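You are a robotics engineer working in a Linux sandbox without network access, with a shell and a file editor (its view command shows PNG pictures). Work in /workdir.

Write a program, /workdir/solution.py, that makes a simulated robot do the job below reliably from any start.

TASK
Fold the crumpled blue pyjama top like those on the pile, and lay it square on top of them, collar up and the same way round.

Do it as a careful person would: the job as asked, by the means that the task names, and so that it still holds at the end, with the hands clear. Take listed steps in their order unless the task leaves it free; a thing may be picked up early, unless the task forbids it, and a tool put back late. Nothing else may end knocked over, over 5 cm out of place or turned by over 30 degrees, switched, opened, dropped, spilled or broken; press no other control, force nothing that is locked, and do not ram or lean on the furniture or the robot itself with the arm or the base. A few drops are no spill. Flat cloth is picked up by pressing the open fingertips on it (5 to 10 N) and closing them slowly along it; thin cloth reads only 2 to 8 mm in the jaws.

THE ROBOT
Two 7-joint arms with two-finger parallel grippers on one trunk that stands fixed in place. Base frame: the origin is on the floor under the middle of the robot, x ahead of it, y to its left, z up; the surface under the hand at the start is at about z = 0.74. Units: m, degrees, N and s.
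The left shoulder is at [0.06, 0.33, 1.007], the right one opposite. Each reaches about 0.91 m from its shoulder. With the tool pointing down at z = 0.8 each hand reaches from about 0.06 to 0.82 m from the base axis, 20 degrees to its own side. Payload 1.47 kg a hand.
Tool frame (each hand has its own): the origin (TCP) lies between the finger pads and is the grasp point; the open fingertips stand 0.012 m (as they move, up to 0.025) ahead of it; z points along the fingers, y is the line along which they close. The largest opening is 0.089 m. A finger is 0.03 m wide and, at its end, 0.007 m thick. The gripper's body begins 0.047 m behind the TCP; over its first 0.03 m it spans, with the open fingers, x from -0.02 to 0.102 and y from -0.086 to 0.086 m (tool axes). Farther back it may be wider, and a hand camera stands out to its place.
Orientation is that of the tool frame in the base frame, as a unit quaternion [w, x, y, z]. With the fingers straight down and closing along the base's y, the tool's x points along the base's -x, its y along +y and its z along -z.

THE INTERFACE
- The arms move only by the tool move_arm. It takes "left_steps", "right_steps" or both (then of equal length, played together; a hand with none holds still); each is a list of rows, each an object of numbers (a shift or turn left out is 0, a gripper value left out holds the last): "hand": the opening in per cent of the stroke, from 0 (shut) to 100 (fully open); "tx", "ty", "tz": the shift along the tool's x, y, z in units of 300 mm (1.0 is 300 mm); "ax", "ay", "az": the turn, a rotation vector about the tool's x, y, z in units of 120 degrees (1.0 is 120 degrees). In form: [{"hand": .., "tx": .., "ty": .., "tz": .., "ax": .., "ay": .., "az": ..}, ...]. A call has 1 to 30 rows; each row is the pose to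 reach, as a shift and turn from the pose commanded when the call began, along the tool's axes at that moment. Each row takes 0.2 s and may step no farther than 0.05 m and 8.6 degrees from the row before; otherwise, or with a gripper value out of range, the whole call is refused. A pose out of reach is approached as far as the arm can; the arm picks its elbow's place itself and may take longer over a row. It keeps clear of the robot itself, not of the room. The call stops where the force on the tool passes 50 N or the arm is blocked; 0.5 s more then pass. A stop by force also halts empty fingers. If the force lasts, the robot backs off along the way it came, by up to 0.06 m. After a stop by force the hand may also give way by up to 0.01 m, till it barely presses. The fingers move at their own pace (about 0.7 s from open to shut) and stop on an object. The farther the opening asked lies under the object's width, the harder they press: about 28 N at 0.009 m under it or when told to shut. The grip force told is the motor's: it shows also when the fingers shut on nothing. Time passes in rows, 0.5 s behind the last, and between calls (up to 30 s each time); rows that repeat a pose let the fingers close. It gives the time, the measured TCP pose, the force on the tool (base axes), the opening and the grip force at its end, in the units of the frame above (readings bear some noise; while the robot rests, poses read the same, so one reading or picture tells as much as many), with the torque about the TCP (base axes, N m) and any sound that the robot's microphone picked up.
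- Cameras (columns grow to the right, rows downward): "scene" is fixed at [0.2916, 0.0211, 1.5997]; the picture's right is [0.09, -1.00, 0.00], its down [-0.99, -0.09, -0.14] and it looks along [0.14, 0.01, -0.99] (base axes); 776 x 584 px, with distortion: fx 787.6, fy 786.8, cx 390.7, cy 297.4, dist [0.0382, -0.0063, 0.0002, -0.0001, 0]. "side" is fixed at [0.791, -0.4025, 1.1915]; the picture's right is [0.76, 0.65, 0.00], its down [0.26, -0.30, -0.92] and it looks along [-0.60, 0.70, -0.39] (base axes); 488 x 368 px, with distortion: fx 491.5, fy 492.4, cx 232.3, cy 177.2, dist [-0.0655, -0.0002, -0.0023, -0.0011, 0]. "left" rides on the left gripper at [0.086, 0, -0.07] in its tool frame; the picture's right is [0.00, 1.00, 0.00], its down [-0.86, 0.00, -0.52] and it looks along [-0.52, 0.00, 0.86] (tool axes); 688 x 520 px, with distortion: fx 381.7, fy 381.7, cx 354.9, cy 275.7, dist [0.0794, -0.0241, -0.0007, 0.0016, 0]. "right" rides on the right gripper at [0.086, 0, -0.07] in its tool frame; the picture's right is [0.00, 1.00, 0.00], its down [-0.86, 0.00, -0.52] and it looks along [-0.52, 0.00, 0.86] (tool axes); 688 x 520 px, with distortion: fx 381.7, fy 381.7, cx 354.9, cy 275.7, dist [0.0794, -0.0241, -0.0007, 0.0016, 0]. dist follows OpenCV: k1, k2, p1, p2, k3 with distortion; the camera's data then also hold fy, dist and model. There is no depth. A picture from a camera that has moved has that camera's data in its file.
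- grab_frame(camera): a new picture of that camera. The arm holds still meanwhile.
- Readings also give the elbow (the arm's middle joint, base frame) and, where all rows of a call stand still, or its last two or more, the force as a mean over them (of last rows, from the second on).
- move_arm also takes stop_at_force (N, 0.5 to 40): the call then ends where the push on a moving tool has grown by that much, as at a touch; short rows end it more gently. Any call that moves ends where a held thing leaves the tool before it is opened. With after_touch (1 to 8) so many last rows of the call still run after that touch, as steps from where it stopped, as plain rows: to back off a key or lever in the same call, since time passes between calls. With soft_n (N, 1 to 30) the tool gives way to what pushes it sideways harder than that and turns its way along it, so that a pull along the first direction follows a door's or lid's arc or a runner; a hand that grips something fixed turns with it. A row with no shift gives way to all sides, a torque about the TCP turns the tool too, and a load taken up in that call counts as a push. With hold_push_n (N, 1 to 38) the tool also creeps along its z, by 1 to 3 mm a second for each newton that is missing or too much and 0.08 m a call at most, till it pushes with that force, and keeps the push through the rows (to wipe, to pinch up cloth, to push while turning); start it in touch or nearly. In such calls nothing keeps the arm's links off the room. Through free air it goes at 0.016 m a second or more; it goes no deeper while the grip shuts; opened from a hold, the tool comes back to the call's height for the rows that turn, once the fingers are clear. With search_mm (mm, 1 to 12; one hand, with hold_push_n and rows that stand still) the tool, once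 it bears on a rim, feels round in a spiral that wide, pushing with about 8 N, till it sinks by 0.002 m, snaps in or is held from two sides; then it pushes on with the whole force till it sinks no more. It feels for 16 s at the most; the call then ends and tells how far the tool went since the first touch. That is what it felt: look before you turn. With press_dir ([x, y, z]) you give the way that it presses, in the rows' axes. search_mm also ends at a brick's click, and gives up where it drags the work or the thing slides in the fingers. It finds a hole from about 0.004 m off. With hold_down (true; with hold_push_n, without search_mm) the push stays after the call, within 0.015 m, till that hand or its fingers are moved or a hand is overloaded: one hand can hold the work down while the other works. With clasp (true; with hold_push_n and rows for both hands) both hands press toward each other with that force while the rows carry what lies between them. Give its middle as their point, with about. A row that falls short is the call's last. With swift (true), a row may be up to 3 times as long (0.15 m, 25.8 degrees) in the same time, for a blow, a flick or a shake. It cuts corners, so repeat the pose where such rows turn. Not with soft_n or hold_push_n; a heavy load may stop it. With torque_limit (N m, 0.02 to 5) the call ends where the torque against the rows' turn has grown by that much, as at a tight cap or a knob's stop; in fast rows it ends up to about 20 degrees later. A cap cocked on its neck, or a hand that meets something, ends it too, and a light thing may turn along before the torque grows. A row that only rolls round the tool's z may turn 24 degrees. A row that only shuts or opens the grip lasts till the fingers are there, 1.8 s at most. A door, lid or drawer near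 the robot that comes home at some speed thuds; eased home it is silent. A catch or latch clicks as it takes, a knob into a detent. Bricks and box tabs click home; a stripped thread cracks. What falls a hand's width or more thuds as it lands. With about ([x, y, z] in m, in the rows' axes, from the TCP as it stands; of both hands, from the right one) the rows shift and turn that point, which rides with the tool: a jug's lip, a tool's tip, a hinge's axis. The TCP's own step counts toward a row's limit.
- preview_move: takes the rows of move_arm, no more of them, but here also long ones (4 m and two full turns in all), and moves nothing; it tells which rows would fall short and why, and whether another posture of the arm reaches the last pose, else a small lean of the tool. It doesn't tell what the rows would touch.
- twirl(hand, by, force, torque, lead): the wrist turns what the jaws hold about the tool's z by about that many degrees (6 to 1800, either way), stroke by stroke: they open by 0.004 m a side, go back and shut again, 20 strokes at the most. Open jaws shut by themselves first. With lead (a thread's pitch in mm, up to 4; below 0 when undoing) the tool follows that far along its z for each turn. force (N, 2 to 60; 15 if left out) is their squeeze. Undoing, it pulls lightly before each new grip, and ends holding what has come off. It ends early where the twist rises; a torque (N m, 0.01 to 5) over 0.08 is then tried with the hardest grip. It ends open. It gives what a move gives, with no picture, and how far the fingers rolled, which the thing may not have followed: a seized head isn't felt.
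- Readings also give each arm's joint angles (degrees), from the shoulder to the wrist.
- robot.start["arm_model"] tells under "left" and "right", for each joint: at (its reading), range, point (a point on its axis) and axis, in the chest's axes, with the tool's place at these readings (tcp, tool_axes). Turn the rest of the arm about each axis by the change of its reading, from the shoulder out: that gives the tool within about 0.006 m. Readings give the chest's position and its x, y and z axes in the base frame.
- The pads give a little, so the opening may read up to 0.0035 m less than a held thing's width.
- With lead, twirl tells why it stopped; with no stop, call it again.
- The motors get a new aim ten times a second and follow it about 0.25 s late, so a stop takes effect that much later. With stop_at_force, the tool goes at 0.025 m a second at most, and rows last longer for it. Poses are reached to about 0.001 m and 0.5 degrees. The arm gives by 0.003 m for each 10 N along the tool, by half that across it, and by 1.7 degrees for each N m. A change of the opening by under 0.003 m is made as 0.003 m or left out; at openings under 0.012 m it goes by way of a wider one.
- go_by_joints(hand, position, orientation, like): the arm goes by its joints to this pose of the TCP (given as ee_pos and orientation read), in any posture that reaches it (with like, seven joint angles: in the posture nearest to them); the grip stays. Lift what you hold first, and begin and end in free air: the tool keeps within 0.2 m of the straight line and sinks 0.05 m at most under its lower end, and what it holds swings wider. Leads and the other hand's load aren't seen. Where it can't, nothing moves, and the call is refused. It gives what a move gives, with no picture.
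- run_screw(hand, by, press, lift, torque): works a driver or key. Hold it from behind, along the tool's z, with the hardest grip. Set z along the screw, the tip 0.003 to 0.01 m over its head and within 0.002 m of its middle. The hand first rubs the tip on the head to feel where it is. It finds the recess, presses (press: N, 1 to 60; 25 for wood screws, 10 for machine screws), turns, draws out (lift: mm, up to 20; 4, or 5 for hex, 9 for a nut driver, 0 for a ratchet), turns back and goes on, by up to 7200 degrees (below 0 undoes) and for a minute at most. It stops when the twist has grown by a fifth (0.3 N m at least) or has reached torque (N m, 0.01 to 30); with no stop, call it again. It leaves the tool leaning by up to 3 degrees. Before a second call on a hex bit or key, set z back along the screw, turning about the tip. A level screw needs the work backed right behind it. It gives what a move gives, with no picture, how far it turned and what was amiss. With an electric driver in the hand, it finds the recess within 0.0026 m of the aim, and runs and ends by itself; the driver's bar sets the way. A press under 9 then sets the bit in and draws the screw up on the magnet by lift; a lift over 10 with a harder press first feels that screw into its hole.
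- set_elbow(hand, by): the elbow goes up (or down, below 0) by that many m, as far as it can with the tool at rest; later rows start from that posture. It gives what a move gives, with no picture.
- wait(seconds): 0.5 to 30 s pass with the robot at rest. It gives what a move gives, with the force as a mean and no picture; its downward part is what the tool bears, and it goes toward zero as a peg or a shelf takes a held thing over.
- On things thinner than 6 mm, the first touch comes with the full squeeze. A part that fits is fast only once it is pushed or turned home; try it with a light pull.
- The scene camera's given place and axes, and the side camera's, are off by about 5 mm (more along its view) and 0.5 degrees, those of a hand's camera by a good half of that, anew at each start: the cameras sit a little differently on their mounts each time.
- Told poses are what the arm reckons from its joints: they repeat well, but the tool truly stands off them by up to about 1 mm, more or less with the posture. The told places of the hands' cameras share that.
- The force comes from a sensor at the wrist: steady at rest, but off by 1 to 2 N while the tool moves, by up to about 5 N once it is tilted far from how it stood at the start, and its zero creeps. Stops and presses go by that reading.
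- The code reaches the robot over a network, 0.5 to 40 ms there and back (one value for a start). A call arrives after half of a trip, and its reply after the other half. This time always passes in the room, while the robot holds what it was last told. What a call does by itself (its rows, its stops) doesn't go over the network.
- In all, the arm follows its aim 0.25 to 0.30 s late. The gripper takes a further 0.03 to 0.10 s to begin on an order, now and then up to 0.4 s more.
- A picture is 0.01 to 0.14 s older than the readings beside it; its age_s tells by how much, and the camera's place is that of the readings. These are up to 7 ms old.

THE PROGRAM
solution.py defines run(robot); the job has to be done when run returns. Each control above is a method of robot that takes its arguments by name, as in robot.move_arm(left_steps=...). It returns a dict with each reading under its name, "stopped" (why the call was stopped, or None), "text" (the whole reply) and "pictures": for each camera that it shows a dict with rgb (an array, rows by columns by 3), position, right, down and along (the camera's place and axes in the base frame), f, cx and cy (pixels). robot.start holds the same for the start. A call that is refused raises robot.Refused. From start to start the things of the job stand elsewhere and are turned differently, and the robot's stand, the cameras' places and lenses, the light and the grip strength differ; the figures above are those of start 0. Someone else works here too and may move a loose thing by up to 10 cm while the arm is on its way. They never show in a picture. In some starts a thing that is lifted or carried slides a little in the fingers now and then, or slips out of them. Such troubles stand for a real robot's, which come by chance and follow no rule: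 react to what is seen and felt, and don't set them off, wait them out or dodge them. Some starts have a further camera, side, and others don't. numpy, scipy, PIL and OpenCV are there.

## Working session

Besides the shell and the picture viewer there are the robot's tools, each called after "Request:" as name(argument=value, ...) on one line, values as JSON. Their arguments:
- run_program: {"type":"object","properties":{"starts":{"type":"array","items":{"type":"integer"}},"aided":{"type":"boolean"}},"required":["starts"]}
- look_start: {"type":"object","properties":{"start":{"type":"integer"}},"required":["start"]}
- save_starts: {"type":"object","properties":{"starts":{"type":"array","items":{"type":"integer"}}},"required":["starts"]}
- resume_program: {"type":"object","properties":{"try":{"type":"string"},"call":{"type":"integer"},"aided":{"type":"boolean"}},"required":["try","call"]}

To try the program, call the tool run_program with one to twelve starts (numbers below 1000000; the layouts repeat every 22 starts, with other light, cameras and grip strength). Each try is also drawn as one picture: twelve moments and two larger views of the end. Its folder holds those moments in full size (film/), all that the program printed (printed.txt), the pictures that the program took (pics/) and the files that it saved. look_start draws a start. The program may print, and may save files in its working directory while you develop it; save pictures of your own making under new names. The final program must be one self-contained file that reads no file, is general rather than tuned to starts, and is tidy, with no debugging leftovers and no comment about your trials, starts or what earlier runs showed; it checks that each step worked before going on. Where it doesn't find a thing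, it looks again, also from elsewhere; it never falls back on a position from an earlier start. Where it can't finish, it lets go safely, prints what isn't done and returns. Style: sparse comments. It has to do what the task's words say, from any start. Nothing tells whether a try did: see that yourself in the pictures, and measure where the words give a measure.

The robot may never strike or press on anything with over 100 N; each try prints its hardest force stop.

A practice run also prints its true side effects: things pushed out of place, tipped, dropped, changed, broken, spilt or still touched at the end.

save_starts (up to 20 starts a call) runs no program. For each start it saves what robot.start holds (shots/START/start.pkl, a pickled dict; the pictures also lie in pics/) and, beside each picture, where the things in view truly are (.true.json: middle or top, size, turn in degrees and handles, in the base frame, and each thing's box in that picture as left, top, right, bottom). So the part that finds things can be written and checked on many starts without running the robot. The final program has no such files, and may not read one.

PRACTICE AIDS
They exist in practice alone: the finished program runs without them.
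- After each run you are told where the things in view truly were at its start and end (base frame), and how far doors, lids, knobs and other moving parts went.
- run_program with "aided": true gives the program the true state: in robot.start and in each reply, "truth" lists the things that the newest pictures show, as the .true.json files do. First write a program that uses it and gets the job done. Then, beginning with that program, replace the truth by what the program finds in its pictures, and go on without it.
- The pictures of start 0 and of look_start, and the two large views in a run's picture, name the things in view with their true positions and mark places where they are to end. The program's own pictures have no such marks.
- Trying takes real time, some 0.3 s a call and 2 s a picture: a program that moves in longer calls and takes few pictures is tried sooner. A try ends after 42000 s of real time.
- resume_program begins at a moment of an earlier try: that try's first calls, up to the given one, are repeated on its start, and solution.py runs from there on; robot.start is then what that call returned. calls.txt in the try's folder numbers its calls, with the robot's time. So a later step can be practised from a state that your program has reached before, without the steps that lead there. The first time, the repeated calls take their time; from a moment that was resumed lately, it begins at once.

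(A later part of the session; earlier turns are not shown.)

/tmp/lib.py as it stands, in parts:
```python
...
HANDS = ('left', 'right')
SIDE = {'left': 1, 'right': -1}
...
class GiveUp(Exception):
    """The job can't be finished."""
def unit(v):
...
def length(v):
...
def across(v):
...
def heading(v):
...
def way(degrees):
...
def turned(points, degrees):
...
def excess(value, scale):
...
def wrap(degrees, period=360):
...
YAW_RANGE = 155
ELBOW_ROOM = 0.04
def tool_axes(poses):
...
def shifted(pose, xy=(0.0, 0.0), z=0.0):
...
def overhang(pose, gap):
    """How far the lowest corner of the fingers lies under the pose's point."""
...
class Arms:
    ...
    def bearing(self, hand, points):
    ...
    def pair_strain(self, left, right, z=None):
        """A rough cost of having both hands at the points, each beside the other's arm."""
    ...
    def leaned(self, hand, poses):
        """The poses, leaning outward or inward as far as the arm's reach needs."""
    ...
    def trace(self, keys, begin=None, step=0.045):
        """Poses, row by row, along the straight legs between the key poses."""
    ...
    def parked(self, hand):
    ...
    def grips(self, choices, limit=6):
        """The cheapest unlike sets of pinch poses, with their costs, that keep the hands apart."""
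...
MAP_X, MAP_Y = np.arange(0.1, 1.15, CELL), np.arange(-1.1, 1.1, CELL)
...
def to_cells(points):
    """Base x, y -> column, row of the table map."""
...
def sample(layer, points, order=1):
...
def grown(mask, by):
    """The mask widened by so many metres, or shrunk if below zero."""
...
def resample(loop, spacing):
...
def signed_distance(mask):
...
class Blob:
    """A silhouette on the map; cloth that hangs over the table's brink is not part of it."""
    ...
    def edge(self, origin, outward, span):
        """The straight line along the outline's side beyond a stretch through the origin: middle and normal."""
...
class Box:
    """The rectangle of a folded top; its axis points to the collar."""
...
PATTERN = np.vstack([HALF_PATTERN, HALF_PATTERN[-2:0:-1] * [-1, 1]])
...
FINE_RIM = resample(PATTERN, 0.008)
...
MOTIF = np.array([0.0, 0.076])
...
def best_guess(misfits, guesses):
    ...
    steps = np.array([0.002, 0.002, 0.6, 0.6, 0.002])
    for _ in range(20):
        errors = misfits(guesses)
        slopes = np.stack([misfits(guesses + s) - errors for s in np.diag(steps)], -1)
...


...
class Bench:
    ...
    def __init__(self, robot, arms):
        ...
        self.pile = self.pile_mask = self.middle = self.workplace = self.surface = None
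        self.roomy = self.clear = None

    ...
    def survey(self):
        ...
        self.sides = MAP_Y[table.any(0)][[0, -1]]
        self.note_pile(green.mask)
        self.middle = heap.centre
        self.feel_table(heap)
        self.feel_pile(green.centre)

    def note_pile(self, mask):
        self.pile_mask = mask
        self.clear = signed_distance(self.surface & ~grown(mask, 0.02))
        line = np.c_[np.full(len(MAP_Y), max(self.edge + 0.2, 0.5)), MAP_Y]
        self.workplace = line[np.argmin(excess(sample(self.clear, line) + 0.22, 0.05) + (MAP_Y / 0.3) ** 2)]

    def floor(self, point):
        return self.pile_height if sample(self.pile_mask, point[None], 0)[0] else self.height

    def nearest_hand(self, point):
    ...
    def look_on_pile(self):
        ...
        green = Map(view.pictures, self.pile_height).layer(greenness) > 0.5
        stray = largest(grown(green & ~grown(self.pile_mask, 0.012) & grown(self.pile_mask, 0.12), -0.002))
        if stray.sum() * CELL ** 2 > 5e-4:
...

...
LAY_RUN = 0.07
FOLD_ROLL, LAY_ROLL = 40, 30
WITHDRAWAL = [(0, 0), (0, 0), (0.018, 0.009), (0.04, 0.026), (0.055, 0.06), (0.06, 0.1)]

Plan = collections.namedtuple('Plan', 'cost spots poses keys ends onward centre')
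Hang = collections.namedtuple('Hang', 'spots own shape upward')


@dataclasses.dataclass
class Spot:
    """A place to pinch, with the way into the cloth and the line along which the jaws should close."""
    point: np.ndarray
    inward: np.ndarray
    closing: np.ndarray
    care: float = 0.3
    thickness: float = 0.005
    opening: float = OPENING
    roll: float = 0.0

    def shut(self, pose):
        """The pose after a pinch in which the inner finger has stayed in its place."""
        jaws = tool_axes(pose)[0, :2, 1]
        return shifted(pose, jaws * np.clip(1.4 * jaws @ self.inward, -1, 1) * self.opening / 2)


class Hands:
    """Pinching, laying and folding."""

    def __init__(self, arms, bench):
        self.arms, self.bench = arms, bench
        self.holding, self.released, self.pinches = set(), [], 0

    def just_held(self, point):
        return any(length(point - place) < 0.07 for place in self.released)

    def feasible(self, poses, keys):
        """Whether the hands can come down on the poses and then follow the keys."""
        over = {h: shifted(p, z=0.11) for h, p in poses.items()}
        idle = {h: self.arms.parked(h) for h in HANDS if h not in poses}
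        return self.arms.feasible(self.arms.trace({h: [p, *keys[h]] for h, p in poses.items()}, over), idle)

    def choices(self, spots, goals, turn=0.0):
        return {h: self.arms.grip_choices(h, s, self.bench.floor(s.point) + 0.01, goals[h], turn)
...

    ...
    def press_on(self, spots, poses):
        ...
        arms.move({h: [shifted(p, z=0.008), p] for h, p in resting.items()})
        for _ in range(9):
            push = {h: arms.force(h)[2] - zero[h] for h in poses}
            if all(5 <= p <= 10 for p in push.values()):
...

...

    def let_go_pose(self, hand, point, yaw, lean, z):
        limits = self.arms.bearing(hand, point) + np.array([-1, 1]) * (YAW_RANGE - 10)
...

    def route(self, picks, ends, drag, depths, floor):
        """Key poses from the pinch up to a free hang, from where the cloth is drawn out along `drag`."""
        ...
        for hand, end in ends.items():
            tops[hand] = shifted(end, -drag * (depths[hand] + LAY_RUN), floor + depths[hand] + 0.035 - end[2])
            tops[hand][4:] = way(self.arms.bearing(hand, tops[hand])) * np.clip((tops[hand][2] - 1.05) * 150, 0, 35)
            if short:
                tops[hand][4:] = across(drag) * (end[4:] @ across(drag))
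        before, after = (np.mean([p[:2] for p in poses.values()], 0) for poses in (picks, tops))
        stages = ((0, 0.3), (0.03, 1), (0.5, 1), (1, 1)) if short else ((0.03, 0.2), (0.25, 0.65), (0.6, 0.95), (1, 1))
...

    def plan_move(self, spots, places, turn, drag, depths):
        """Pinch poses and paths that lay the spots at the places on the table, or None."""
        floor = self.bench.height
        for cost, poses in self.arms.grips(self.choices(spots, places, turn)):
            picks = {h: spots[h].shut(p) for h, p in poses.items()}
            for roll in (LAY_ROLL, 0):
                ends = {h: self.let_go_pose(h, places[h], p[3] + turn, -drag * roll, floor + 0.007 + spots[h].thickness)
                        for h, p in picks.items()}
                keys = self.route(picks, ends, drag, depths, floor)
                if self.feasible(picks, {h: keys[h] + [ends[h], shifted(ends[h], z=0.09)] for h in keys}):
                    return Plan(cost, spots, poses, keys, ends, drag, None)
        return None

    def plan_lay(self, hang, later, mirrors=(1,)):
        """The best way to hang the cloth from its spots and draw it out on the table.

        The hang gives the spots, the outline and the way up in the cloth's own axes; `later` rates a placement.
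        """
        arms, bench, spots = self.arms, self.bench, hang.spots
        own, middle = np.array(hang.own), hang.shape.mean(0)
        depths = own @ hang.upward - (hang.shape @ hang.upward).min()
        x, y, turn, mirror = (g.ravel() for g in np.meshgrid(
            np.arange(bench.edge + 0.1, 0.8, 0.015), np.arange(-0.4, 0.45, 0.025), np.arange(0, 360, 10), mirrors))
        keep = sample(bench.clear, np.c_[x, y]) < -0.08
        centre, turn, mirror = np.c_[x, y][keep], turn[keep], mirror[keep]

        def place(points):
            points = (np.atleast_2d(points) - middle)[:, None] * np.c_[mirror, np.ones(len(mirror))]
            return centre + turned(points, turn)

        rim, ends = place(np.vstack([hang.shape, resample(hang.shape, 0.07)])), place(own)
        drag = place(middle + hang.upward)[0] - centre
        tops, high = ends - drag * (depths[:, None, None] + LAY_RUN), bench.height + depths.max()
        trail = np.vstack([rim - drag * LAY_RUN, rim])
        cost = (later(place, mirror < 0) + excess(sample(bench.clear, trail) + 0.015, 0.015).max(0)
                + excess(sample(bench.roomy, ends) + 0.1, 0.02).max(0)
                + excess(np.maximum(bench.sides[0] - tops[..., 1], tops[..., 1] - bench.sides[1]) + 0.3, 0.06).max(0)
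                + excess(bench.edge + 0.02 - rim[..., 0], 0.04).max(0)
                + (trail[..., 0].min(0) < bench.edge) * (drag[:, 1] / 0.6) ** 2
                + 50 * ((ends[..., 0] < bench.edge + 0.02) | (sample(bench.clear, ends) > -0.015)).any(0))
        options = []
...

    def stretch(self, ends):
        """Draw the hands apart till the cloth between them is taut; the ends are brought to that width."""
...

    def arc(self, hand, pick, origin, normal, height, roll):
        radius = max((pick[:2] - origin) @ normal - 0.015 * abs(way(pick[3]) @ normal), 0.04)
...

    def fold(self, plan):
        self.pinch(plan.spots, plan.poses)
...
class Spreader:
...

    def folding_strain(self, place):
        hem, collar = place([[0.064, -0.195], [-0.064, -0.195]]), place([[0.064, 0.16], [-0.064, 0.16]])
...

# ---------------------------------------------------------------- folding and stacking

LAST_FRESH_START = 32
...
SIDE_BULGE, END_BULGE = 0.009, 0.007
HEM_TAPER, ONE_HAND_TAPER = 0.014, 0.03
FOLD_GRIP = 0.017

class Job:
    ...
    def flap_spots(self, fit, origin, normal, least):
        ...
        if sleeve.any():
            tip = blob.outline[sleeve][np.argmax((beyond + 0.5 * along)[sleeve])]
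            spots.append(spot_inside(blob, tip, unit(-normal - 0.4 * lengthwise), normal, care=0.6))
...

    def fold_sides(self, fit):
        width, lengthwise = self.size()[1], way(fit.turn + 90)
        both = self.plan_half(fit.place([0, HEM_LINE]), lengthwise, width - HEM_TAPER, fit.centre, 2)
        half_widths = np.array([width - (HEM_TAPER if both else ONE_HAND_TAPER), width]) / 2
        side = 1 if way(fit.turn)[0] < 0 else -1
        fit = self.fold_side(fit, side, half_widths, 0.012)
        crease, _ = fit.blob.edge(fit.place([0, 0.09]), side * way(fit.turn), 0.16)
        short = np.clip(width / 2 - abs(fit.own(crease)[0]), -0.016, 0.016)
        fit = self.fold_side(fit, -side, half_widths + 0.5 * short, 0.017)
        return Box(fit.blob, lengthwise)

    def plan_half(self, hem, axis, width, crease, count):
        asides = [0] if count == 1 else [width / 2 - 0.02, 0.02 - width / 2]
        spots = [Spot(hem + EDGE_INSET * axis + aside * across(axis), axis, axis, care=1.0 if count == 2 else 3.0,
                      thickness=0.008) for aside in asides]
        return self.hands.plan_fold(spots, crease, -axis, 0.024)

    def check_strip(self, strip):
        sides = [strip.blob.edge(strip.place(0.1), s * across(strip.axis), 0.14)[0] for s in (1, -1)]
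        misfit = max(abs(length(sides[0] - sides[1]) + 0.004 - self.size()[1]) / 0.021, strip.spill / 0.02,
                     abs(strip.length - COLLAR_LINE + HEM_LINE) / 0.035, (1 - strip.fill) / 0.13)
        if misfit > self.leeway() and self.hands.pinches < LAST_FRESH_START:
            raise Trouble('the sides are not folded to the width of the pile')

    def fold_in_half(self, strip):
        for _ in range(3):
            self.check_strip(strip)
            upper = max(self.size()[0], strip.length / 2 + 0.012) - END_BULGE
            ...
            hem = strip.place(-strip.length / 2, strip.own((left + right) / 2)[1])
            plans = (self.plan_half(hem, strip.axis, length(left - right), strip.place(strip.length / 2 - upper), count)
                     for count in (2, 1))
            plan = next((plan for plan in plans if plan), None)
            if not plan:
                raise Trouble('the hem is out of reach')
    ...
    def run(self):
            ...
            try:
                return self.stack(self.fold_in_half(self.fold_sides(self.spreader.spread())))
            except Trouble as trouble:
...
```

View /workdir/view/a.png

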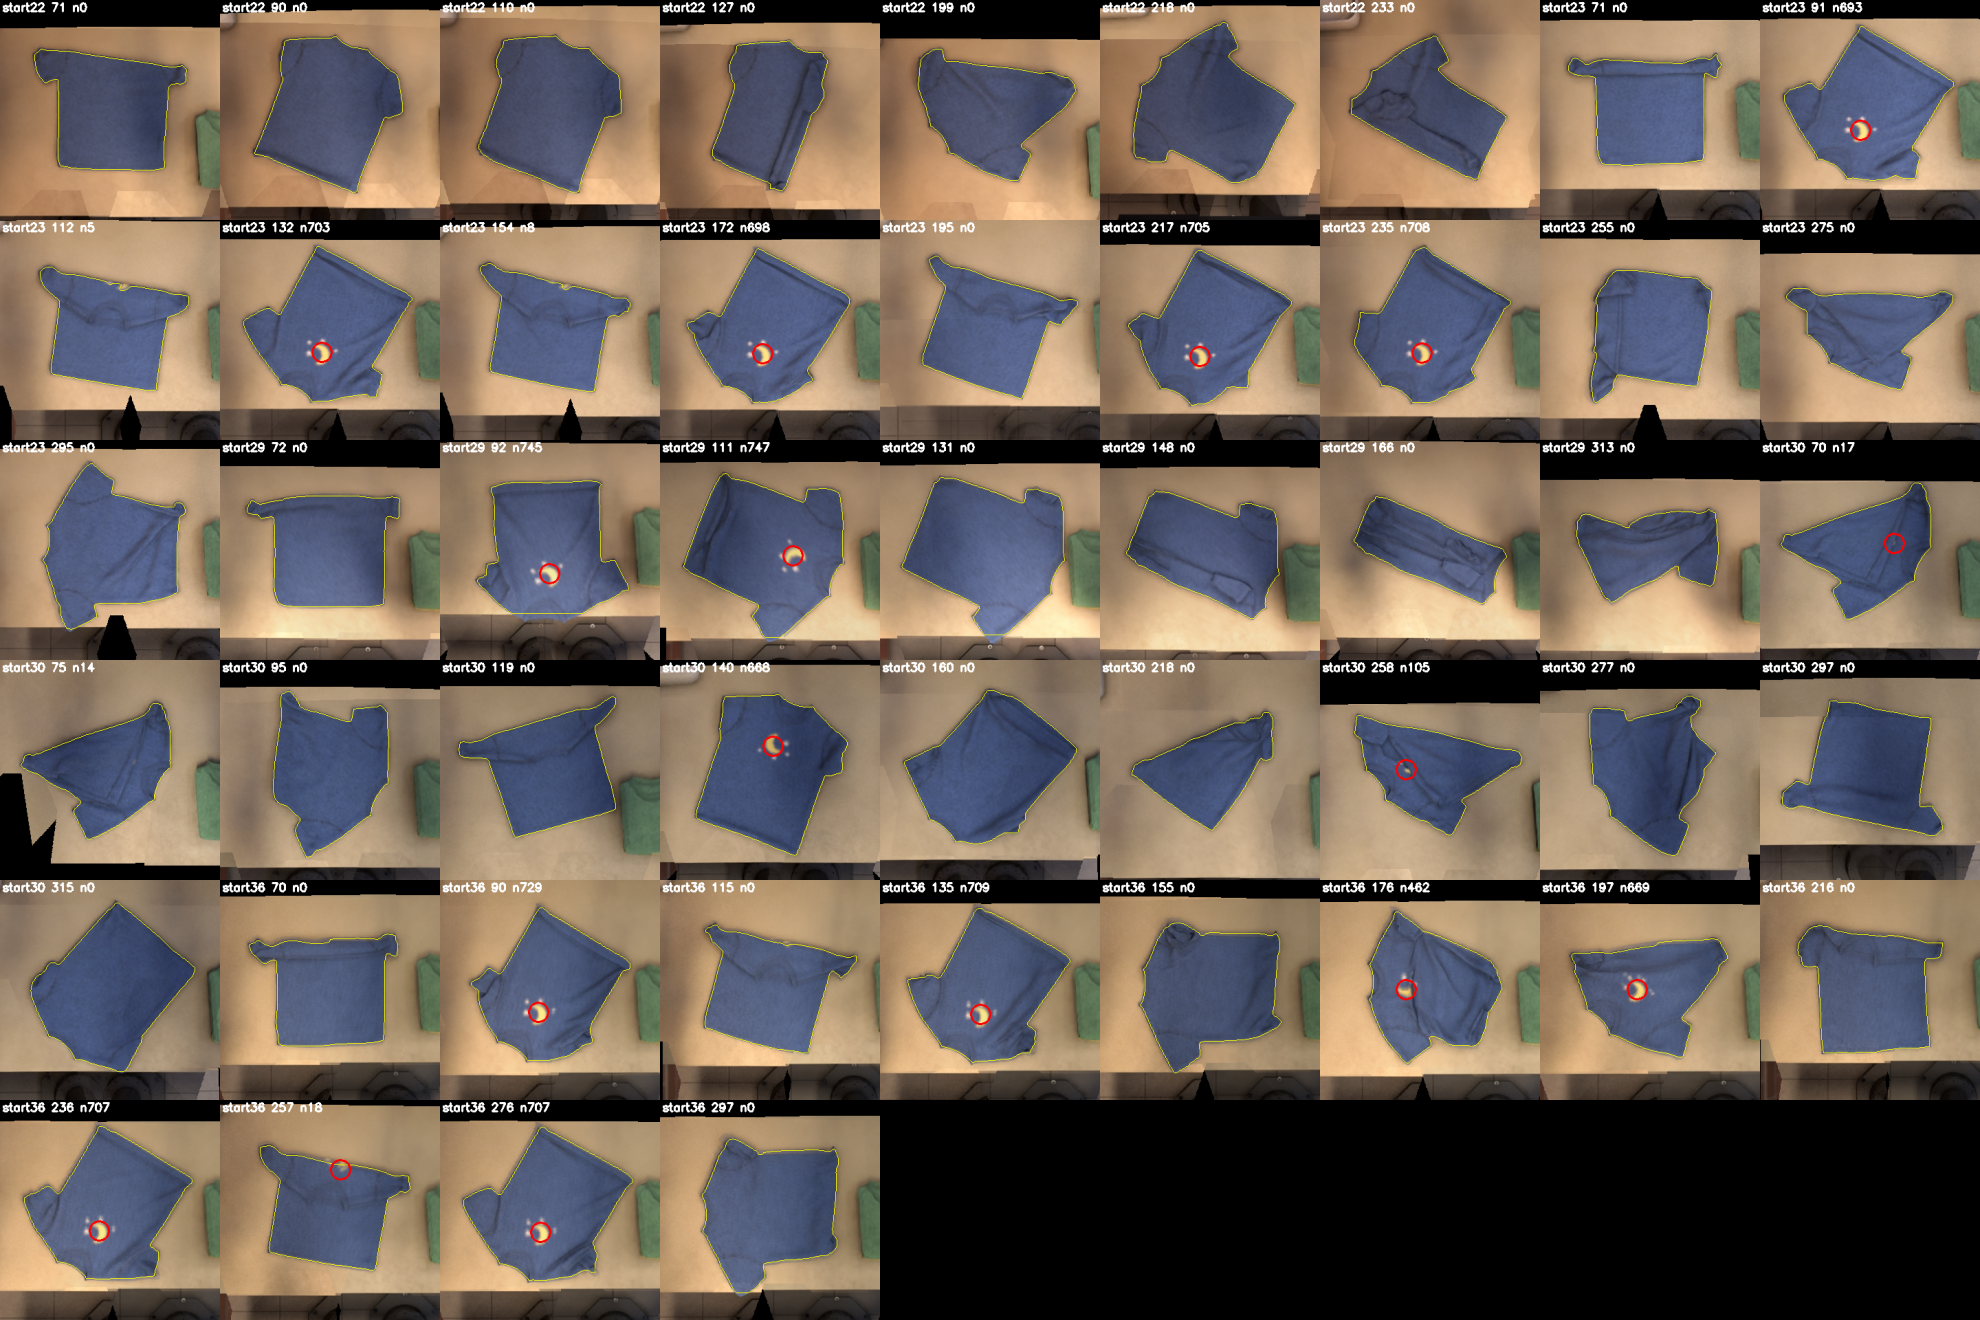

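```bash
cd /workdir; python - <<'E'
def sub(f, a, b):
    s=open('src/'+f).read(); assert s.count(a)==1,(f,a,s.count(a)); open('src/'+f,'w').write(s.replace(a,b))
def between(f, a, b, new):
    s=open('src/'+f).read(); i=s.index(a); j=s.index(b,i) if b else len(s); open('src/'+f,'w').write(s[:i]+new+s[j:])
# ---- bench
sub('e_eyes.py', "self.roomy = self.clear = None", "self.roomy = self.clear = self.off_pile = None")
sub('e_eyes.py', """        self.note_pile(green.mask)
        self.middle = heap.centre
""", """        for hand, side in zip(HANDS, self.sides[::-1]):
            self.arms.elbow_room[hand] = max(ELBOW_ROOM, SIDE[hand] * (side - self.arms.shoulder[hand][1]))
        self.note_pile(green.mask)
        self.middle = heap.centre
""")
sub('e_eyes.py', "        self.pile_mask = mask\n", "        self.pile_mask, self.off_pile = mask, signed_distance(mask)\n")
sub('e_eyes.py', """        self.workplace = line[np.argmin(excess(sample(self.clear, line) + 0.22, 0.05) + (MAP_Y / 0.3) ** 2)]

    def floor(self, point):
        return self.pile_height if sample(self.pile_mask, point[None], 0)[0] else self.height
""", """        cramped = excess(sample(self.clear, line) + 0.22, 0.05) + self.off_table_sides(line)
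        self.workplace = line[np.argmin(cramped + (MAP_Y / 0.3) ** 2)]

    def off_table_sides(self, points):
        \"\"\"A cost of having a raised hand near the table's ends, beyond which nothing is known.\"\"\"
        return excess(np.maximum(self.sides[0] - points[..., 1], points[..., 1] - self.sides[1]) + 0.3, 0.06)

    def floor(self, point):
        \"\"\"The highest that the surface under cloth seen at this point may be.\"\"\"
        return self.pile_height if sample(self.off_pile, point[None])[0] < 0.03 else self.height
""")
sub('e_eyes.py', "grown(self.pile_mask, 0.012) & grown(self.pile_mask, 0.12), -0.002))", "(self.off_pile < 0.012) & (self.off_pile < 0.12), -0.002))")
sub('e_eyes.py', "green & ~(self.off_pile < 0.012) &", "green & (self.off_pile > 0.012) &")
# ---- hands
f='f_hands.py'
sub(f, """Hang = collections.namedtuple('Hang', 'spots own shape upward')

""", """
""")
sub(f, """class Hands:
""", '''@dataclasses.dataclass
class Hang:
    """Cloth on the hands: the held points, the outline and the way up, all in the cloth's own axes."""
    held: np.ndarray
    shape: np.ndarray
    upward: np.ndarray

    def depths(self):
        return self.held @ self.upward - (self.shape @ self.upward).min()

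    def flipped(self):
        return Hang(*(part * [-1, 1] for part in (self.held, self.shape, self.upward)))


class Placements:
    """The ways in which cloth can lie on the free table; a call takes points of its own axes to each of them."""

    def __init__(self, bench):
        grid = np.meshgrid(np.arange(bench.edge + 0.08, 0.8, 0.015), np.arange(-0.4, 0.45, 0.02))
        places = np.stack(grid, -1).reshape(-1, 2)
        places = places[sample(bench.clear, places) < -0.07]
        self.centre, self.turn = np.repeat(places, len(TURNS), 0), np.tile(TURNS, len(places))

    def __call__(self, points):
        return self.centre + turned(np.atleast_2d(points)[:, None], self.turn)


def twisting(degrees):
    return (wrap(degrees) / 110) ** 4


class Hands:
''')
sub(f, "FOLD_ROLL, LAY_ROLL = 40, 30\n", "FOLD_ROLL, LAY_ROLL = 40, 30\nTURNS = np.arange(0, 360, 10)\nHAND_CORNERS = np.array([[0, 0.066, -0.072], [0, -0.066, -0.072], [0.1, 0, -0.072]])\n")
between(f, "    def feasible(self, poses, keys):", "    def choices(", '''    def over_pile(self, poses):
        """Whether the gripper's body stays above the pile."""
        corners = poses[:, None, :3] + np.einsum('nij,kj->nki', tool_axes(poses), HAND_CORNERS)
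        low = corners[corners[..., 2] < self.bench.pile_height + 0.006]
        return (sample(self.bench.off_pile, low[:, :2]) > 0.015).all()

    def feasible(self, poses, keys):
        """Whether the hands can come down on the poses and then follow the keys."""
        over = {h: shifted(p, z=0.11) for h, p in poses.items()}
        idle = {h: self.arms.parked(h) for h in HANDS if h not in poses}
        rows = self.arms.trace({h: [p, *keys[h]] for h, p in poses.items()}, over)
        return self.arms.feasible(rows, idle) and all(map(self.over_pile, rows.values()))

''')
sub(f, "for _ in range(9):\n            push", "for _ in range(20):\n            push")
between(f, "    def let_go_pose(", "    def route(", '''    def rolled(self, hand, pose, drag, roll):
        """The pose leaning back against the drag by about `roll`, with its sideways lean kept if the reach allows."""
        pitch, rolls = pose[4:] @ across(drag), np.arange(-40, 41, 5.0)
        poses = np.tile(pose, (len(rolls), 1))
        poses[:, 4:] = pitch * across(drag) - rolls[:, None] * drag
        poses = self.arms.leaned(hand, poses)
        return poses[np.argmin(((poses[:, 4:] @ across(drag) - pitch) / 10) ** 2 + ((poses[:, 4:] @ drag + roll) / 30) ** 2)]

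    def let_go_pose(self, hand, pick, place, turn, drag, roll):
        limits = self.arms.bearing(hand, place) + np.array([-1, 1]) * (YAW_RANGE - 10)
        pose = self.rolled(hand, np.r_[place, np.clip(pick[3] + turn, *limits), turned(pick[4:], turn)], drag, roll)
        return shifted(pose, z=overhang(pose, LET_GO))

''')
sub(f, """            tops[hand] = shifted(end, -drag * (depths[hand] + LAY_RUN), floor + depths[hand] + 0.035 - end[2])
            tops[hand][4:] = way(self.arms.bearing(hand, tops[hand])) * np.clip((tops[hand][2] - 1.05) * 150, 0, 35)
            if short:
                tops[hand][4:] = across(drag) * (end[4:] @ across(drag))
""", """            top = shifted(end, -drag * (depths[hand] + LAY_RUN), floor + depths[hand] + 0.035 - end[2])
            tops[hand] = self.rolled(hand, top, drag, 0)
""")
between(f, "    def plan_move(", "    def stretch(", '''    def plan_move(self, spots, places, turn, drag, depths):
        """Pinch poses and paths that lay the spots at the places on the table, or None."""
        floor = self.bench.height
        for cost, poses in self.arms.grips(self.choices(spots, places, turn)):
            picks = {h: spots[h].shut(p) for h, p in poses.items()}
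            for roll in (LAY_ROLL, 0):
                ends = {h: self.let_go_pose(h, p, np.r_[places[h], floor + 0.007 + spots[h].thickness], turn, drag, roll)
                        for h, p in picks.items()}
                keys = self.route(picks, ends, drag, depths, floor)
                if self.feasible(picks, {h: keys[h] + [ends[h], shifted(ends[h], z=0.09)] for h in keys}):
                    return Plan(cost, spots, poses, keys, ends, drag, None)
        return None

    def lay_costs(self, hang, place):
        """For each order of the hands: what it costs to draw the hanging cloth out into each placement."""
        arms, bench = self.arms, self.bench
        rim, ends = place(np.vstack([hang.shape, resample(hang.shape, 0.07)])), place(hang.held)
        drag, high = turned(hang.upward, place.turn), bench.height + hang.depths().max()
        tops = ends - drag * (hang.depths()[:, None, None] + LAY_RUN)
        trail = np.vstack([rim - drag * LAY_RUN, rim])
        cost = (excess(sample(bench.clear, trail) + 0.015, 0.015).max(0) + bench.off_table_sides(tops).max(0)
                + excess(sample(bench.roomy, ends) + 0.1, 0.02).max(0)
                + excess(bench.edge + 0.02 - rim[..., 0], 0.04).max(0)
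                + (trail[..., 0].min(0) < bench.edge) * (drag[:, 1] / 0.3) ** 2
                + 50 * ((ends[..., 0] < bench.edge + 0.02) | (sample(bench.clear, ends) > -0.015)).any(0))
        if len(ends) == 1:
            return {(h,): cost + arms.strain(h, ends[0], bench.height) + 0.5 * arms.strain(h, tops[0], high)
                    + excess(bench.edge + 0.12 - tops[0][:, 0], 0.03) for h in HANDS}
        return {HANDS[::order]: cost + 0.5 * arms.pair_strain(*ends[::order], bench.height)
                + 0.3 * arms.pair_strain(*(ends[::order] + 0.05 * drag), bench.height).clip(0, 20)
                + 0.3 * arms.pair_strain(*tops[::order], high) for order in (1, -1)}

    def plan_lay(self, spots, place, hangs):
        """The best way to hang the cloth from the spots and lay it out; each hang comes with what each placement costs later."""
        options, picks = [], np.array([spot.point for spot in spots])
        for hang, later in hangs:
            ends = place(hang.held)
            twist = wrap(heading(ends[0] - ends[-1]) - heading(picks[0] - picks[-1]))
            for hands, cost in self.lay_costs(hang, place).items():
                taken = dict(zip(hands, picks))
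                cost = cost + later + twisting(twist) + (
                    self.arms.pair_strain(**taken) if len(hands) == 2 else self.arms.strain(hands[0], picks[0]))
                options += [(cost[k], hands, ends[:, k], twist[k], hang, k) for k in np.argsort(cost)[:800]]
        options.sort(key=lambda option: option[0])
        tried = []
        for total, hands, ends, twist, hang, k in options:
            if total > options[0][0] + 50 or total > 200 or len(tried) == 20:
                break
            if any(hands == h and length(ends - e).max() < 0.04 for h, e in tried):
                continue
            tried.append((hands, ends))
            plan = self.plan_move(dict(zip(hands, spots)), dict(zip(hands, ends)), twist,
                                  turned(hang.upward, place.turn[k]), dict(zip(hands, hang.depths())))
            if plan:
                return plan._replace(cost=total + 0.5 * plan.cost, centre=place(hang.shape.mean(0))[0, k])
        return None

''')
between(f, "    def arc(", "    def fold(self", '''    def arc(self, hand, pick, origin, normal, height, roll, pull):
        radius = max((pick[:2] - origin) @ normal - 0.015 * abs(way(pick[3]) @ normal), 0.04)
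        place = np.r_[pick[:2] + (pull - 2 * radius) * normal, self.bench.height + height]
        end = self.let_go_pose(hand, pick, place, 0.0, -normal, roll)
        start, keys = np.r_[pick[:2], self.bench.height + 0.01, pick[3:]], []
        for angle in np.radians(np.arange(30, 181, 30)):
            key = start + (end - start) * angle / math.pi
            key[:2] = pick[:2] + normal * (pull - radius * (1 - math.cos(angle)))
            keys.append(shifted(key, z=min(0.75 * radius + 0.01, radius) * math.sin(angle)))
        return [shifted(keys[0], -pull * normal)] + keys if pull else keys

    def plan_fold(self, spots, origin, normal, height, pull=0.0):
        """Pinch poses and arcs that turn the flap on the normal's side over the line through the origin.

        With `pull` the whole cloth is first drawn that far along the normal.
        """
        plans = []
        for hands in itertools.permutations(HANDS, len(spots)):
            taken = dict(zip(hands, spots))
            goals = {h: mirrored(s.point, normal, origin @ normal) + pull * normal for h, s in taken.items()}
            for (cost, poses), roll in itertools.product(self.arms.grips(self.choices(taken, goals), 10), (FOLD_ROLL, 0)):
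                picks = {h: taken[h].shut(p) for h, p in poses.items()}
                keys = {h: self.arc(h, p, origin, normal, height, roll, pull) for h, p in picks.items()}
                if self.feasible(picks, {h: k + [shifted(k[-1], z=0.09)] for h, k in keys.items()}):
                    cost += sum(self.arms.strain(h, goal, self.bench.height) for h, goal in goals.items()).clip(0, 8) / 2
                    plans.append(Plan(cost, taken, poses, keys, None, -normal, None))
                    break
        return min(plans, key=lambda plan: plan.cost, default=None)

''')
E
cat > src/g_spread.py <<'E'

# ---------------------------------------------------------------- spreading

NEARLY_FLAT = 0.112
HEM, CUFFS = (('hem', 1), ('hem', -1)), (('cuff', 1), ('cuff', -1))
SIDES = {side: (('hem', side), ('cuff', side)) for side in (1, -1)}
# For each pair of corners that the top can hang from: the way up, the chance that it then comes to lie flat,
# and how far its corners are spoilt after that.
Hold = collections.namedtuple('Hold', 'upward flat spoils')
HOLDS = {SIDES[1]: Hold(way(-7), 0.85, dict.fromkeys(SIDES[1], 0.4)),
         SIDES[-1]: Hold(way(187), 0.85, dict.fromkeys(SIDES[-1], 0.4)),
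         HEM: Hold(way(-90), 0.6, dict.fromkeys(HEM + CUFFS, 0.4)),
         CUFFS: Hold(way(90), 0.0, dict.fromkeys(CUFFS, 2.5))}
HELD_AT = {'hem': np.array([0.132, -0.184]), 'cuff': np.array([0.207, 0.108])}
STEP_COST, FLAW_COST = 12, {'hem': 14, 'cuff': 10}
STRIP = np.array([[0.23, 0], [0.03, 0.08], [-0.23, 0.05], [-0.23, -0.05], [0.03, -0.08]])
PULLS = (0.0, 0.06, 0.12, 0.18)
TIP_INSET, EDGE_INSET = 0.022, 0.013
NECK_RIM = FINE_RIM[(abs(FINE_RIM[:, 0]) < 0.1) & (FINE_RIM[:, 1] > 0)]
HEM_RIM = FINE_RIM[(abs(FINE_RIM[:, 0]) < 0.07) & (FINE_RIM[:, 1] < 0)]


def spot_inside(blob, tip, inward, closing=None, inset=TIP_INSET, **more):
    """A spot just inside a tip of the cloth, and on the table."""
    depths = np.arange(inset, 0.1, 0.003)
    points = tip + depths[:, None] * inward
    good = (points[:, 0] > blob.brink + 0.02) & (sample(blob.distance, points) < -0.008)
    return Spot(points[np.argmax(good)], inward, inward if closing is None else closing, **more)


def opposite(names):
    return tuple((kind, -side) for kind, side in names)


def turned_over(names):
    """The hold by which the same corners are known once the top lies on its other face."""
    return opposite(names) if opposite(names) in HOLDS else names


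def held_points(names):
    return np.array([HELD_AT[kind] * [side, 1] for kind, side in names])


def hang_from(held, upward):
    return Hang(held, folded(PATTERN, upward, (held @ upward).max() + 0.04), upward)


class Outlook:
    """For each placement of the spread top: what the rest of the job is likely to cost."""

    def __init__(self, arms, bench, hands):
        self.arms, self.bench = arms, bench
        self.place = place = Placements(bench)
        self.folding = self.folding_strain(place)
        lays, picks, lines, holds = {}, {}, {}, {}
        for names, hold in HOLDS.items():
            costs = hands.lay_costs(hang_from(held_points(names), hold.upward), place)
            points, hanging = self.corner_picks(place, names)
            for order in (1, -1):
                pair = names[::order]
                holds[pair], lays[pair] = names, costs[HANDS[::order]]
                picks[pair] = arms.pair_strain(*points[::order]) + hanging
                lines[pair] = TURNS + heading(np.subtract(*held_points(pair)))
        self.onward = {state: np.full(len(place.turn), 80.0) for state in itertools.product(HOLDS, (0, 1))}
        for _ in range(4):
            best = {(pair, down): (lays[pair] + self.rest(names, down, HOLDS[names].flat)).reshape(-1, len(TURNS)).min(0)
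                    for pair, names in holds.items() for down in (0, 1)}
            steps = {}
            for pair, down in best:
                cost = np.min([(best[laid, face] + twisting(lines[laid] - lines[pair][:, None])).min(1)
                               for laid, face in ((pair, down), (opposite(pair), 1 - down))], 0)
                steps[pair, down] = STEP_COST + picks[pair] + np.resize(cost, len(place.turn))
            self.onward = {(names, down): np.min(
                [steps[pair, down] + sum(FLAW_COST[n[0]] * HOLDS[names].spoils.get(n, 0) for n in pair) for pair in holds], 0)
                for names, down in self.onward}

    def rest(self, names, down, flat):
        """The cost after a hold, given the chances that the top then lies face down and flat."""
        face_up, face_down = self.onward[names, 0], self.onward[names, 1]
        return (1 - down) * face_up + down * (flat * np.minimum(self.folding, face_down) + (1 - flat) * face_down)

    def two_hands(self, picks, goals=None):
        """The strain of two hands pinching at a pair of points and going on to another, whichever hand takes which."""
        def strain(order):
            onward = 0 if goals is None else self.arms.pair_strain(*goals[::order], self.bench.height)
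            return self.arms.pair_strain(*picks[::order]) + 0.5 * onward
        return np.minimum(strain(1), strain(-1))

    def one_hand(self, picks, goals):
        return np.minimum(*(self.arms.strain(h, picks) + 0.5 * self.arms.strain(h, goals, self.bench.height)
                            for h in HANDS))

    def nearness(self, shape):
        reach = np.minimum(*(self.arms.strain(h, self.place(shape)) for h in HANDS)).clip(0, 6).max(0)
        return reach + excess(length(self.place.centre - self.bench.workplace), 0.08)

    def corner_picks(self, place, names):
        """Where the corners of a flat top are pinched, and a cost for what of them hangs over the brink."""
        points = place(held_points(names) * 1.05)
        hanging = np.maximum(self.bench.edge + 0.025 - points[..., 0], 0)
        points[..., 0] += hanging
        return points, sum(excess(part, 0.008 if kind == 'hem' else 0.025) for part, (kind, _) in zip(hanging, names))

    def bundle_strain(self, corners):
        """A cost of having the half-folded top's crease between these corners, and of carrying it to the pile."""
        bench = self.bench
        return (excess(sample(bench.clear, corners) + 0.045, 0.012).max(0)
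                + excess(bench.edge + 0.04 - corners[..., 0], 0.01).max(0)
                + self.one_hand(corners.mean(0), bench.pile.centre).clip(0, 20))

    def folding_strain(self, place):
        def pair(half, along):
            return place([[half, along], [-half, along]])
        cost = np.min([self.two_hands(pair(0.064, -0.195), pair(0.064, 0.15 - pull)) + 15 * pull + (pull > 0)
                       + self.bundle_strain(pair(0.09, -0.02 - pull))
                       + 50 * (pair(0.064, -0.16 - pull)[..., 0].min(0) < 0.23) for pull in PULLS], 0)
        for side, names in SIDES.items():
            (picks, hanging), goals = self.corner_picks(place, names), place([[side * 0.03, -0.19], [-side * 0.02, 0.11]])
            cost += hanging + np.minimum(self.two_hands(picks, goals), 8 + self.one_hand(picks, goals).sum(0))
        return cost + excess(self.bench.edge + 0.02 - pair(0.14, 0.175)[..., 0], 0.01).max(0)


def roughness(fit):
    """The cost of folding the top as it lies; tucked sleeves and a turned-up hem end inside the bundle."""
    hem, cuffs = (fit.missing([CORNERS[n][0] for n in names]) for names in (HEM, CUFFS))
    return (excess(hem - 0.02, 0.008).sum() + excess(cuffs - 0.025, 0.011).sum() + excess(fit.error - 0.6, 0.08)
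            + excess(fit.missing(HEM_RIM).max() - 0.012, 0.007) + excess(fit.missing(NECK_RIM).max() - 0.008, 0.0015))


class Spreader:
    """Works on the top till it lies flat, face down and within reach."""

    def __init__(self, arms, bench, hands):
        self.arms, self.bench, self.hands = arms, bench, hands
        self.moves, self.misses = [], 0
        self.chance = np.random.default_rng(0)

    def corner_spot(self, fit, name, upward):
        """The spot at a corner, the point of the pattern that is then held, and how far the corner is spoilt."""
        corner, inward = CORNERS[name]
        guess = fit.place(corner)
        way_in = unit(fit.place(corner + 0.03 * inward) - guess)
        tip = fit.blob.corner(guess, way_in)
        creased = abs(fit.crease_distance(corner)) < 0.04
        if creased:
            spot = spot_inside(fit.blob, tip, fit.blob.inward(tip))
        elif name[0] == 'hem':
            spot = spot_inside(fit.blob, tip, way_in, unit(guess - fit.place(corner - 0.02 * upward)), care=0.6)
        else:
            spot = spot_inside(fit.blob, tip, way_in)
        flaw = np.clip((length(spot.point - guess) - TIP_INSET - 0.012) / 0.03, 0.4 * self.hands.just_held(spot.point), 1)
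        held = corner + inward * (np.clip((spot.point - guess) @ way_in, TIP_INSET, 0.05) + 0.012)
        return spot, held, max(flaw, 2 * creased)

    def plan_hold(self, outlook, fit, names):
        """Hang the top from two of its corners and lay it out."""
        inside = [CORNERS[n][0] + 0.02 * CORNERS[n][1] for n in names]
        if any(fit.doubled(p) and abs(fit.crease_distance(p)) > 0.04 for p in inside):
            return None
        hold, front = HOLDS[names], fit.front_chance()
        spots, held, flaws = zip(*(self.corner_spot(fit, n, hold.upward) for n in names))
        hang, flat = hang_from(np.array(held), hold.upward), hold.flat * (1 - 0.45 * max(flaws))
        plan = self.hands.plan_lay(spots, outlook.place, [(hang, outlook.rest(names, 1 - front, flat)),
                                                          (hang.flipped(), outlook.rest(turned_over(names), front, flat))])
        spoilt = sum(FLAW_COST[kind] * flaw for (kind, _), flaw in zip(names, flaws))
        return plan and plan._replace(cost=STEP_COST + plan.cost + spoilt + 4 * self.moves[-4:].count(names))

    def plan_pair(self, outlook, blob, tips):
        """Hang the cloth from two tips of which nothing more is known."""
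        spots = [spot_inside(blob, tip, blob.inward(tip), thickness=0.007) for tip in tips]
        half, depth = (0.23, 0.33) if length(tips[0] - tips[1]) > 0.36 else (0.21, 0.43)
        shape = np.array([[half, 0], [0.15, -depth], [-0.15, -depth], [-half, 0]]) + [0, 0.11]
        later = outlook.nearness(shape) + 0.5 * outlook.rest(CUFFS, 0.5, 0)
        return self.hands.plan_lay(spots, outlook.place, [(Hang(shape[[0, 3]], shape, way(90)), later)])

    def plan_strip(self, outlook, blob, tip):
        """Hang the cloth from one tip and draw it out long."""
        later = outlook.two_hands(outlook.place([[0.23, 0], [-0.19, 0]])) + 0.5 * outlook.nearness(STRIP)
        spot = spot_inside(blob, tip, blob.inward(tip), thickness=0.007)
        return self.hands.plan_lay([spot], outlook.place, [(Hang(STRIP[:1], STRIP, way(0)), later)])

    def untangle(self, outlook, blob):
        """For a top whose lie isn't understood: draw it out from a fresh tip, then hang it from both ends."""
        ends, before = blob.ends(), self.moves[-1] if self.moves else None
        if length(ends[1] - ends[0]) > {'strip': 0.3, 'ends': np.inf, None: np.inf}.get(before, 0.4):
            plan = self.plan_pair(outlook, blob, ends)
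            if plan:
                return 'ends', plan
        tips = [tip for tip, _, _ in blob.tips()] + list(ends)
        doubt = min(0.02 * len(self.moves), 0.4)
        tips.sort(key=lambda tip: 0.1 * self.hands.just_held(tip)
                  - length(tip - blob.centre) * self.chance.uniform(1 - doubt, 1))
        for tip in tips + list(blob.outline[::20]):
            plan = self.plan_strip(outlook, blob, tip)
            if plan:
                return 'strip', plan
        raise GiveUp('no part of the top is within reach')

    def next_move(self, blob, foldable):
        """The kind of step that is due, with its plan or, for folding, the fit."""
        outlook, fit, folding = Outlook(self.arms, self.bench, self.hands), Fit.flat(blob), np.inf
        if blob.area < NEARLY_FLAT or fit.error > 1.4 or fit.worst > 0.09:
            fit = Fit.creased(blob)
            if fit.error > 0.7 or fit.worst > 0.06 or not fit.agrees():
                return self.untangle(outlook, blob)
        elif blob.motif is None and foldable(fit):
            folding = roughness(fit) + outlook.folding_strain(lambda points: fit.place(points)[:, None])[0] - 6 * self.misses
            self.misses += 1
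        plans = [(names, plan) for names in HOLDS if (plan := self.plan_hold(outlook, fit, names))]
        if folding < min([90] + [plan.cost for _, plan in plans]):
            return 'fold', fit
        return min(plans, key=lambda pair: pair[1].cost) if plans else self.untangle(outlook, blob)

    def spread(self, foldable):
        self.misses = 0
        while True:
            kind, plan = self.next_move(self.bench.look(), foldable)
            self.moves.append(kind)
            if kind == 'fold':
                return plan
            self.hands.attempt(self.hands.lay, plan)

E
python - <<'E'
s=open('/workdir/src/g_job.py').read(); s=s[s.index('\n# ---------------------------------------------------------------- folding and stacking'):]
def sub(a,b):
    global s
    assert s.count(a)==1,a; s=s.replace(a,b)
def between(a,b,new):
    global s
    i=s.index(a); j=s.index(b,i); s=s[:i]+new+s[j:]
sub("HEM_TAPER, ONE_HAND_TAPER = 0.014, 0.03\n","TAPER = np.array([-0.022, 0.005])\n")
sub("(beyond + 0.5 * along)[sleeve]","(beyond + 0.15 * along)[sleeve]")
between("    def fold_sides(","    def check_strip(",'''    def fold_sides(self, fit):
        """Fold both sides in, a little farther at the hem so that the lower half will lie hidden."""
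        half_widths = (self.size()[1] + TAPER) / 2
        side = 1 if way(fit.turn)[0] < 0 else -1
        fit = self.fold_side(fit, side, half_widths, 0.012)
        crease, _ = fit.blob.edge(fit.place([0, 0.09]), side * way(fit.turn), 0.16)
        short = np.clip(np.interp(0.09, [HEM_LINE, COLLAR_LINE], half_widths) - abs(fit.own(crease)[0]), -0.016, 0.016)
        fit = self.fold_side(fit, -side, half_widths + 0.5 * short, 0.017)
        return Box(fit.blob, way(fit.turn + 90))

    def plan_half(self, hem, axis, width, crease):
        """Both hands turn the hem up, after drawing the strip hemward if they couldn't reach the collar else."""
        spots = [Spot(hem + EDGE_INSET * axis + aside * across(axis), axis, axis, care=1.0, thickness=0.008)
                 for aside in (width / 2 - 0.017, 0.017 - width / 2)]
        plans = []
        for pull in PULLS:
            corners = crease - pull * axis + np.outer([0.09, -0.09], across(axis))
            plan = self.hands.plan_fold(spots, crease, -axis, 0.024, pull)
            if plan and sample(self.bench.clear, corners).max() < 0 and corners[:, 0].min() > self.bench.edge + 0.02:
                plans.append(plan._replace(cost=plan.cost + pulling(pull) + self.bench.crease_strain(corners)))
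        return min(plans, key=lambda plan: plan.cost, default=None)

    def foldable(self, fit):
        return self.plan_half(fit.place([0, HEM_LINE]), way(fit.turn + 90), self.size()[1] + TAPER[0],
                              fit.place([0, COLLAR_LINE + END_BULGE - self.size()[0]])) is not None

''')
sub("abs(length(sides[0] - sides[1]) + 0.004 - self.size()[1]) / 0.021, strip.spill / 0.02,","abs(length(sides[0] - sides[1]) + 0.004 - self.size()[1]) / 0.021, strip.spill / 0.024,")
sub("abs(strip.length - COLLAR_LINE + HEM_LINE) / 0.035","abs(strip.length - COLLAR_LINE + HEM_LINE) / 0.05")
sub("""            plans = (self.plan_half(hem, strip.axis, length(left - right), strip.place(strip.length / 2 - upper), count)
                     for count in (2, 1))
            plan = next((plan for plan in plans if plan), None)
""","""            plan = self.plan_half(hem, strip.axis, length(left - right), strip.place(strip.length / 2 - upper))
""")
sub("self.spreader.spread()","self.spreader.spread(self.foldable)")
open('/workdir/src/h_job.py','w').write(s)
import os; os.remove('/workdir/src/g_job.py')
s=open('/workdir/src/g_spread.py').read()
between("    def bundle_strain(","    def folding_strain(","")
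sub("""pair(0.064, 0.15 - pull)) + 15 * pull + (pull > 0)
                       + self.bundle_strain(pair(0.09, -0.02 - pull))
""","""pair(0.064, 0.15 - pull)) + pulling(pull)
                       + self.bench.crease_strain(pair(0.09, -0.02 - pull))
                       + self.one_hand(pair(0, -pull)[0], self.bench.pile.centre).clip(0, 20)
""")
sub("def opposite(names):","def pulling(distance):\n    return 15 * distance + (distance > 0)\n\n\ndef opposite(names):")
open('/workdir/src/g_spread.py','w').write(s)
s=open('/workdir/src/e_eyes.py').read()
sub("    def floor(self, point):",'''    def crease_strain(self, corners):
        """A cost of having the folded top's crease between these corners, where a finger has to get under it."""
        return (excess(sample(self.clear, corners) + 0.045, 0.012) + excess(self.edge + 0.04 - corners[..., 0], 0.01)).max(0)

    def floor(self, point):''')
open('/workdir/src/e_eyes.py','w').write(s)
E
cat > dev/plansim.py <<'E'
"""Planner-only run: ideal outcomes of each hold, exact plans for every step."""
import sys,pickle,time,json,os
os.environ['OMP_NUM_THREADS']='1';os.environ['OPENBLAS_NUM_THREADS']='1'
sys.path.insert(0,'/tmp')
from lib import *
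cv2.setNumThreads(1)
PILES=[(.45,-.315),(.55,-.065),(.5,-.365),(.4,-.365),(.55,-.315),(.55,-.265),(.5,-.365),(.6,-.215),(.5,-.365),(.6,-.665),(.4,-.365),(.6,-.065),(.7,-.115),(.4,-.365),(.6,-.115),(.55,-.415),(.6,-.365),(.55,-.315),(.55,-.315),(.5,-.265),(.45,-.515),(.55,-.615)]
X,Y=np.meshgrid(MAP_X,MAP_Y,indexing='ij'); P=np.stack([X,Y],-1)
class R:
    start=pickle.load(open('/workdir/shots/0/start.pkl','rb'))
def poly(p):
    m=np.zeros(X.shape,np.uint8); cv2.fillPoly(m,[np.int32(np.round(to_cells(p)*16))],1,shift=4); return m>0
def make(k):
    job=Job(R); b=job.bench; px,py=PILES[k]
    b.edge=px-0.197; b.pile_height=0.781; b.sides=(py-0.275,min(py+1.025,0.8))
    b.surface=(X<b.edge+0.7)&(Y>b.sides[0])&(Y<b.sides[1])&~((X>b.edge+0.5)&(Y>py+0.68))|(X<b.edge+0.02)
    b.roomy=signed_distance(b.surface)
    for h,s in zip(HANDS,b.sides[::-1]): job.arms.elbow_room[h]=max(ELBOW_ROOM,SIDE[h]*(s-job.arms.shoulder[h][1]))
    m=(abs(X-px)<0.106)&(abs(Y-py)<0.087); b.note_pile(m); b.pile=Box(Blob(m,b.edge),way(0))
    return job
def blob_of(job,c,t,front,kind,tuck=0.045):
    own=turned(P-c,-t); d=pattern_distance(own)<0
    if kind=='C': d=(d|(pattern_distance(mirrored(own,way(90),0.1))<0))&(own[...,1]<0.1)
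    if kind=='H': d&=abs(own[...,0])+0.15*(own[...,1]-0.113)<0.241-tuck
    b=Blob(d&(X>job.bench.edge),job.bench.edge)
    if front and kind!='C': b.motif=c+turned(MOTIF,t)
    return b
def pose_after(job,plan,hang,c0):
    t=[heading(plan.onward)-heading(h.upward) for h in (hang,hang.flipped())]
    return t
def r(v): return np.round(v,2).tolist()
def folds(job,c,t,say):
    b=blob_of(job,c,t,False,'S'); fit=Fit.flat(b); hw=(job.size()[1]+TAPER)/2; out=[]
    for side in (1,-1):
        origin,upper=fit.place(np.c_[side*hw,[HEM_LINE,COLLAR_LINE]]); normal=-side*across(unit(upper-origin))
        spots=job.flap_spots(fit,origin,normal,0.02); p=job.hands.plan_fold(spots,origin+SIDE_BULGE*normal,normal,0.015)
        out.append(f'side {p.cost:.1f}' if p and p.cost<10 else 'side ONE '+str([q and round(q.cost,1) for q in (job.hands.plan_fold([s],origin,normal,0.015) for s in spots)]))
    ax=way(fit.turn+90); crease=fit.place([0,-0.002]); p=job.plan_half(fit.place([0,HEM_LINE]),ax,0.161,crease)
    if not p: return out+['NO HALF']
    k=p.keys['left']; pull=(k[0][:2]-k[1][:2])@ax if len(k)==7 else 0
    out.append(f'half {p.cost:.1f} pull {pull:.2f}')
    m=crease-pull*ax; bl=Blob(poly([m+a*ax+s*across(ax) for a,s in ((-0.007,0.09),(0.217,0.09),(0.217,-0.09),(-0.007,-0.09))]),job.bench.edge)
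    try: q=job.plan_carry(Box(bl,ax),np.zeros(3)); out.append(f'carry {list(q.poses)[0]} {q.cost:.1f}')
    except Trouble: out.append('NO CARRY')
    return out
def run(k,front,noise=0.0,seed=0,say=print):
    rng=np.random.default_rng(seed); job=make(k); sp=job.spreader; b=job.bench; o=Outlook(job.arms,b,job.hands)
    c=b.workplace; strip=Blob(poly(c+turned(STRIP,60)),b.edge); p=sp.plan_pair(o,strip,strip.ends())
    t=heading(p.onward)-90; c=np.mean([e[:2] for e in p.ends.values()],0)-0.1*p.onward; kind='C'; txt=[f'L{k} f{front} C{r(c)}@{t+90:.0f}']
    job.hands.released=[e[:2] for e in p.ends.values()]
    for n in range(8):
        c=c+rng.normal(0,0.012*noise,2); t+=rng.normal(0,3*noise)
        names,p=sp.next_move(blob_of(job,c,t,front,kind),job.foldable); sp.moves.append(names)
        if names=='fold': say(' '.join(txt),'|',*folds(job,c,t,say),flush=True); return
        if names not in HOLDS: txt.append('UNTANGLE'); break
        own={h:turned(s.point-c,-t) for h,s in p.spots.items()}; e={h:v[:2] for h,v in p.ends.items()}
        up=HOLDS[names].upward; flip=np.sign(across(up)@(own['left']-own['right']))!=np.sign(across(p.onward)@(e['left']-e['right']))
        m=np.array([-1 if flip else 1,1]); t=heading(p.onward)-heading(up*m); c=(e['left']+e['right'])/2-turned(held_points(names).mean(0)*m,t)
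        front^=int(flip); kind='H' if names==HEM else 'C' if names==CUFFS else 'S'; job.hands.released=list(e.values())
        txt.append(f"-{p.cost:.0f}-> {kind}{'fu' if front else 'dn'}{r(c)}@{wrap(t+90):.0f}")
    say(' '.join(txt),'| FAILED',flush=True)
if __name__=='__main__':
    for k in map(int,sys.argv[1].split(',')):
        for front in (0,1): run(k,front,float(sys.argv[2]) if len(sys.argv)>2 else 0,int(sys.argv[3]) if len(sys.argv)>3 else 0)
E
./build.sh /tmp/lib.py; time python dev/plansim.py 0,1
```

```text
L0 f0 C[0.6, 0.04]@-20 -30-> Hdn[0.51, 0.02]@20 | side 1.1 side 0.2 half 2.6 pull 0.00 carry left 0.8
L0 f1 C[0.6, 0.04]@-20 -30-> Hfu[0.51, 0.02]@20 -39-> Sdn[0.52, 0.15]@60 | side 0.6 side 0.3 half 4.0 pull 0.06 carry right 1.7
L1 f0 C[0.59, 0.28]@-0 -49-> Hfu[0.58, 0.26]@150 -67-> Hfu[0.64, 0.24]@150 -77-> Hfu[0.64, 0.24]@150 -54-> Sdn[0.57, 0.26]@90 | side 1.6 side 0.7 half 4.3 pull 0.06 carry right 0.3
L1 f1 C[0.59, 0.28]@-0 -49-> Hdn[0.58, 0.26]@150 | side ONE [np.float64(0.1), np.float64(0.3)] side 1.4 half 4.7 pull 0.00 carry left 0.5
real	2m14.683s
user	2m7.019s
sys	0m6.255s
```

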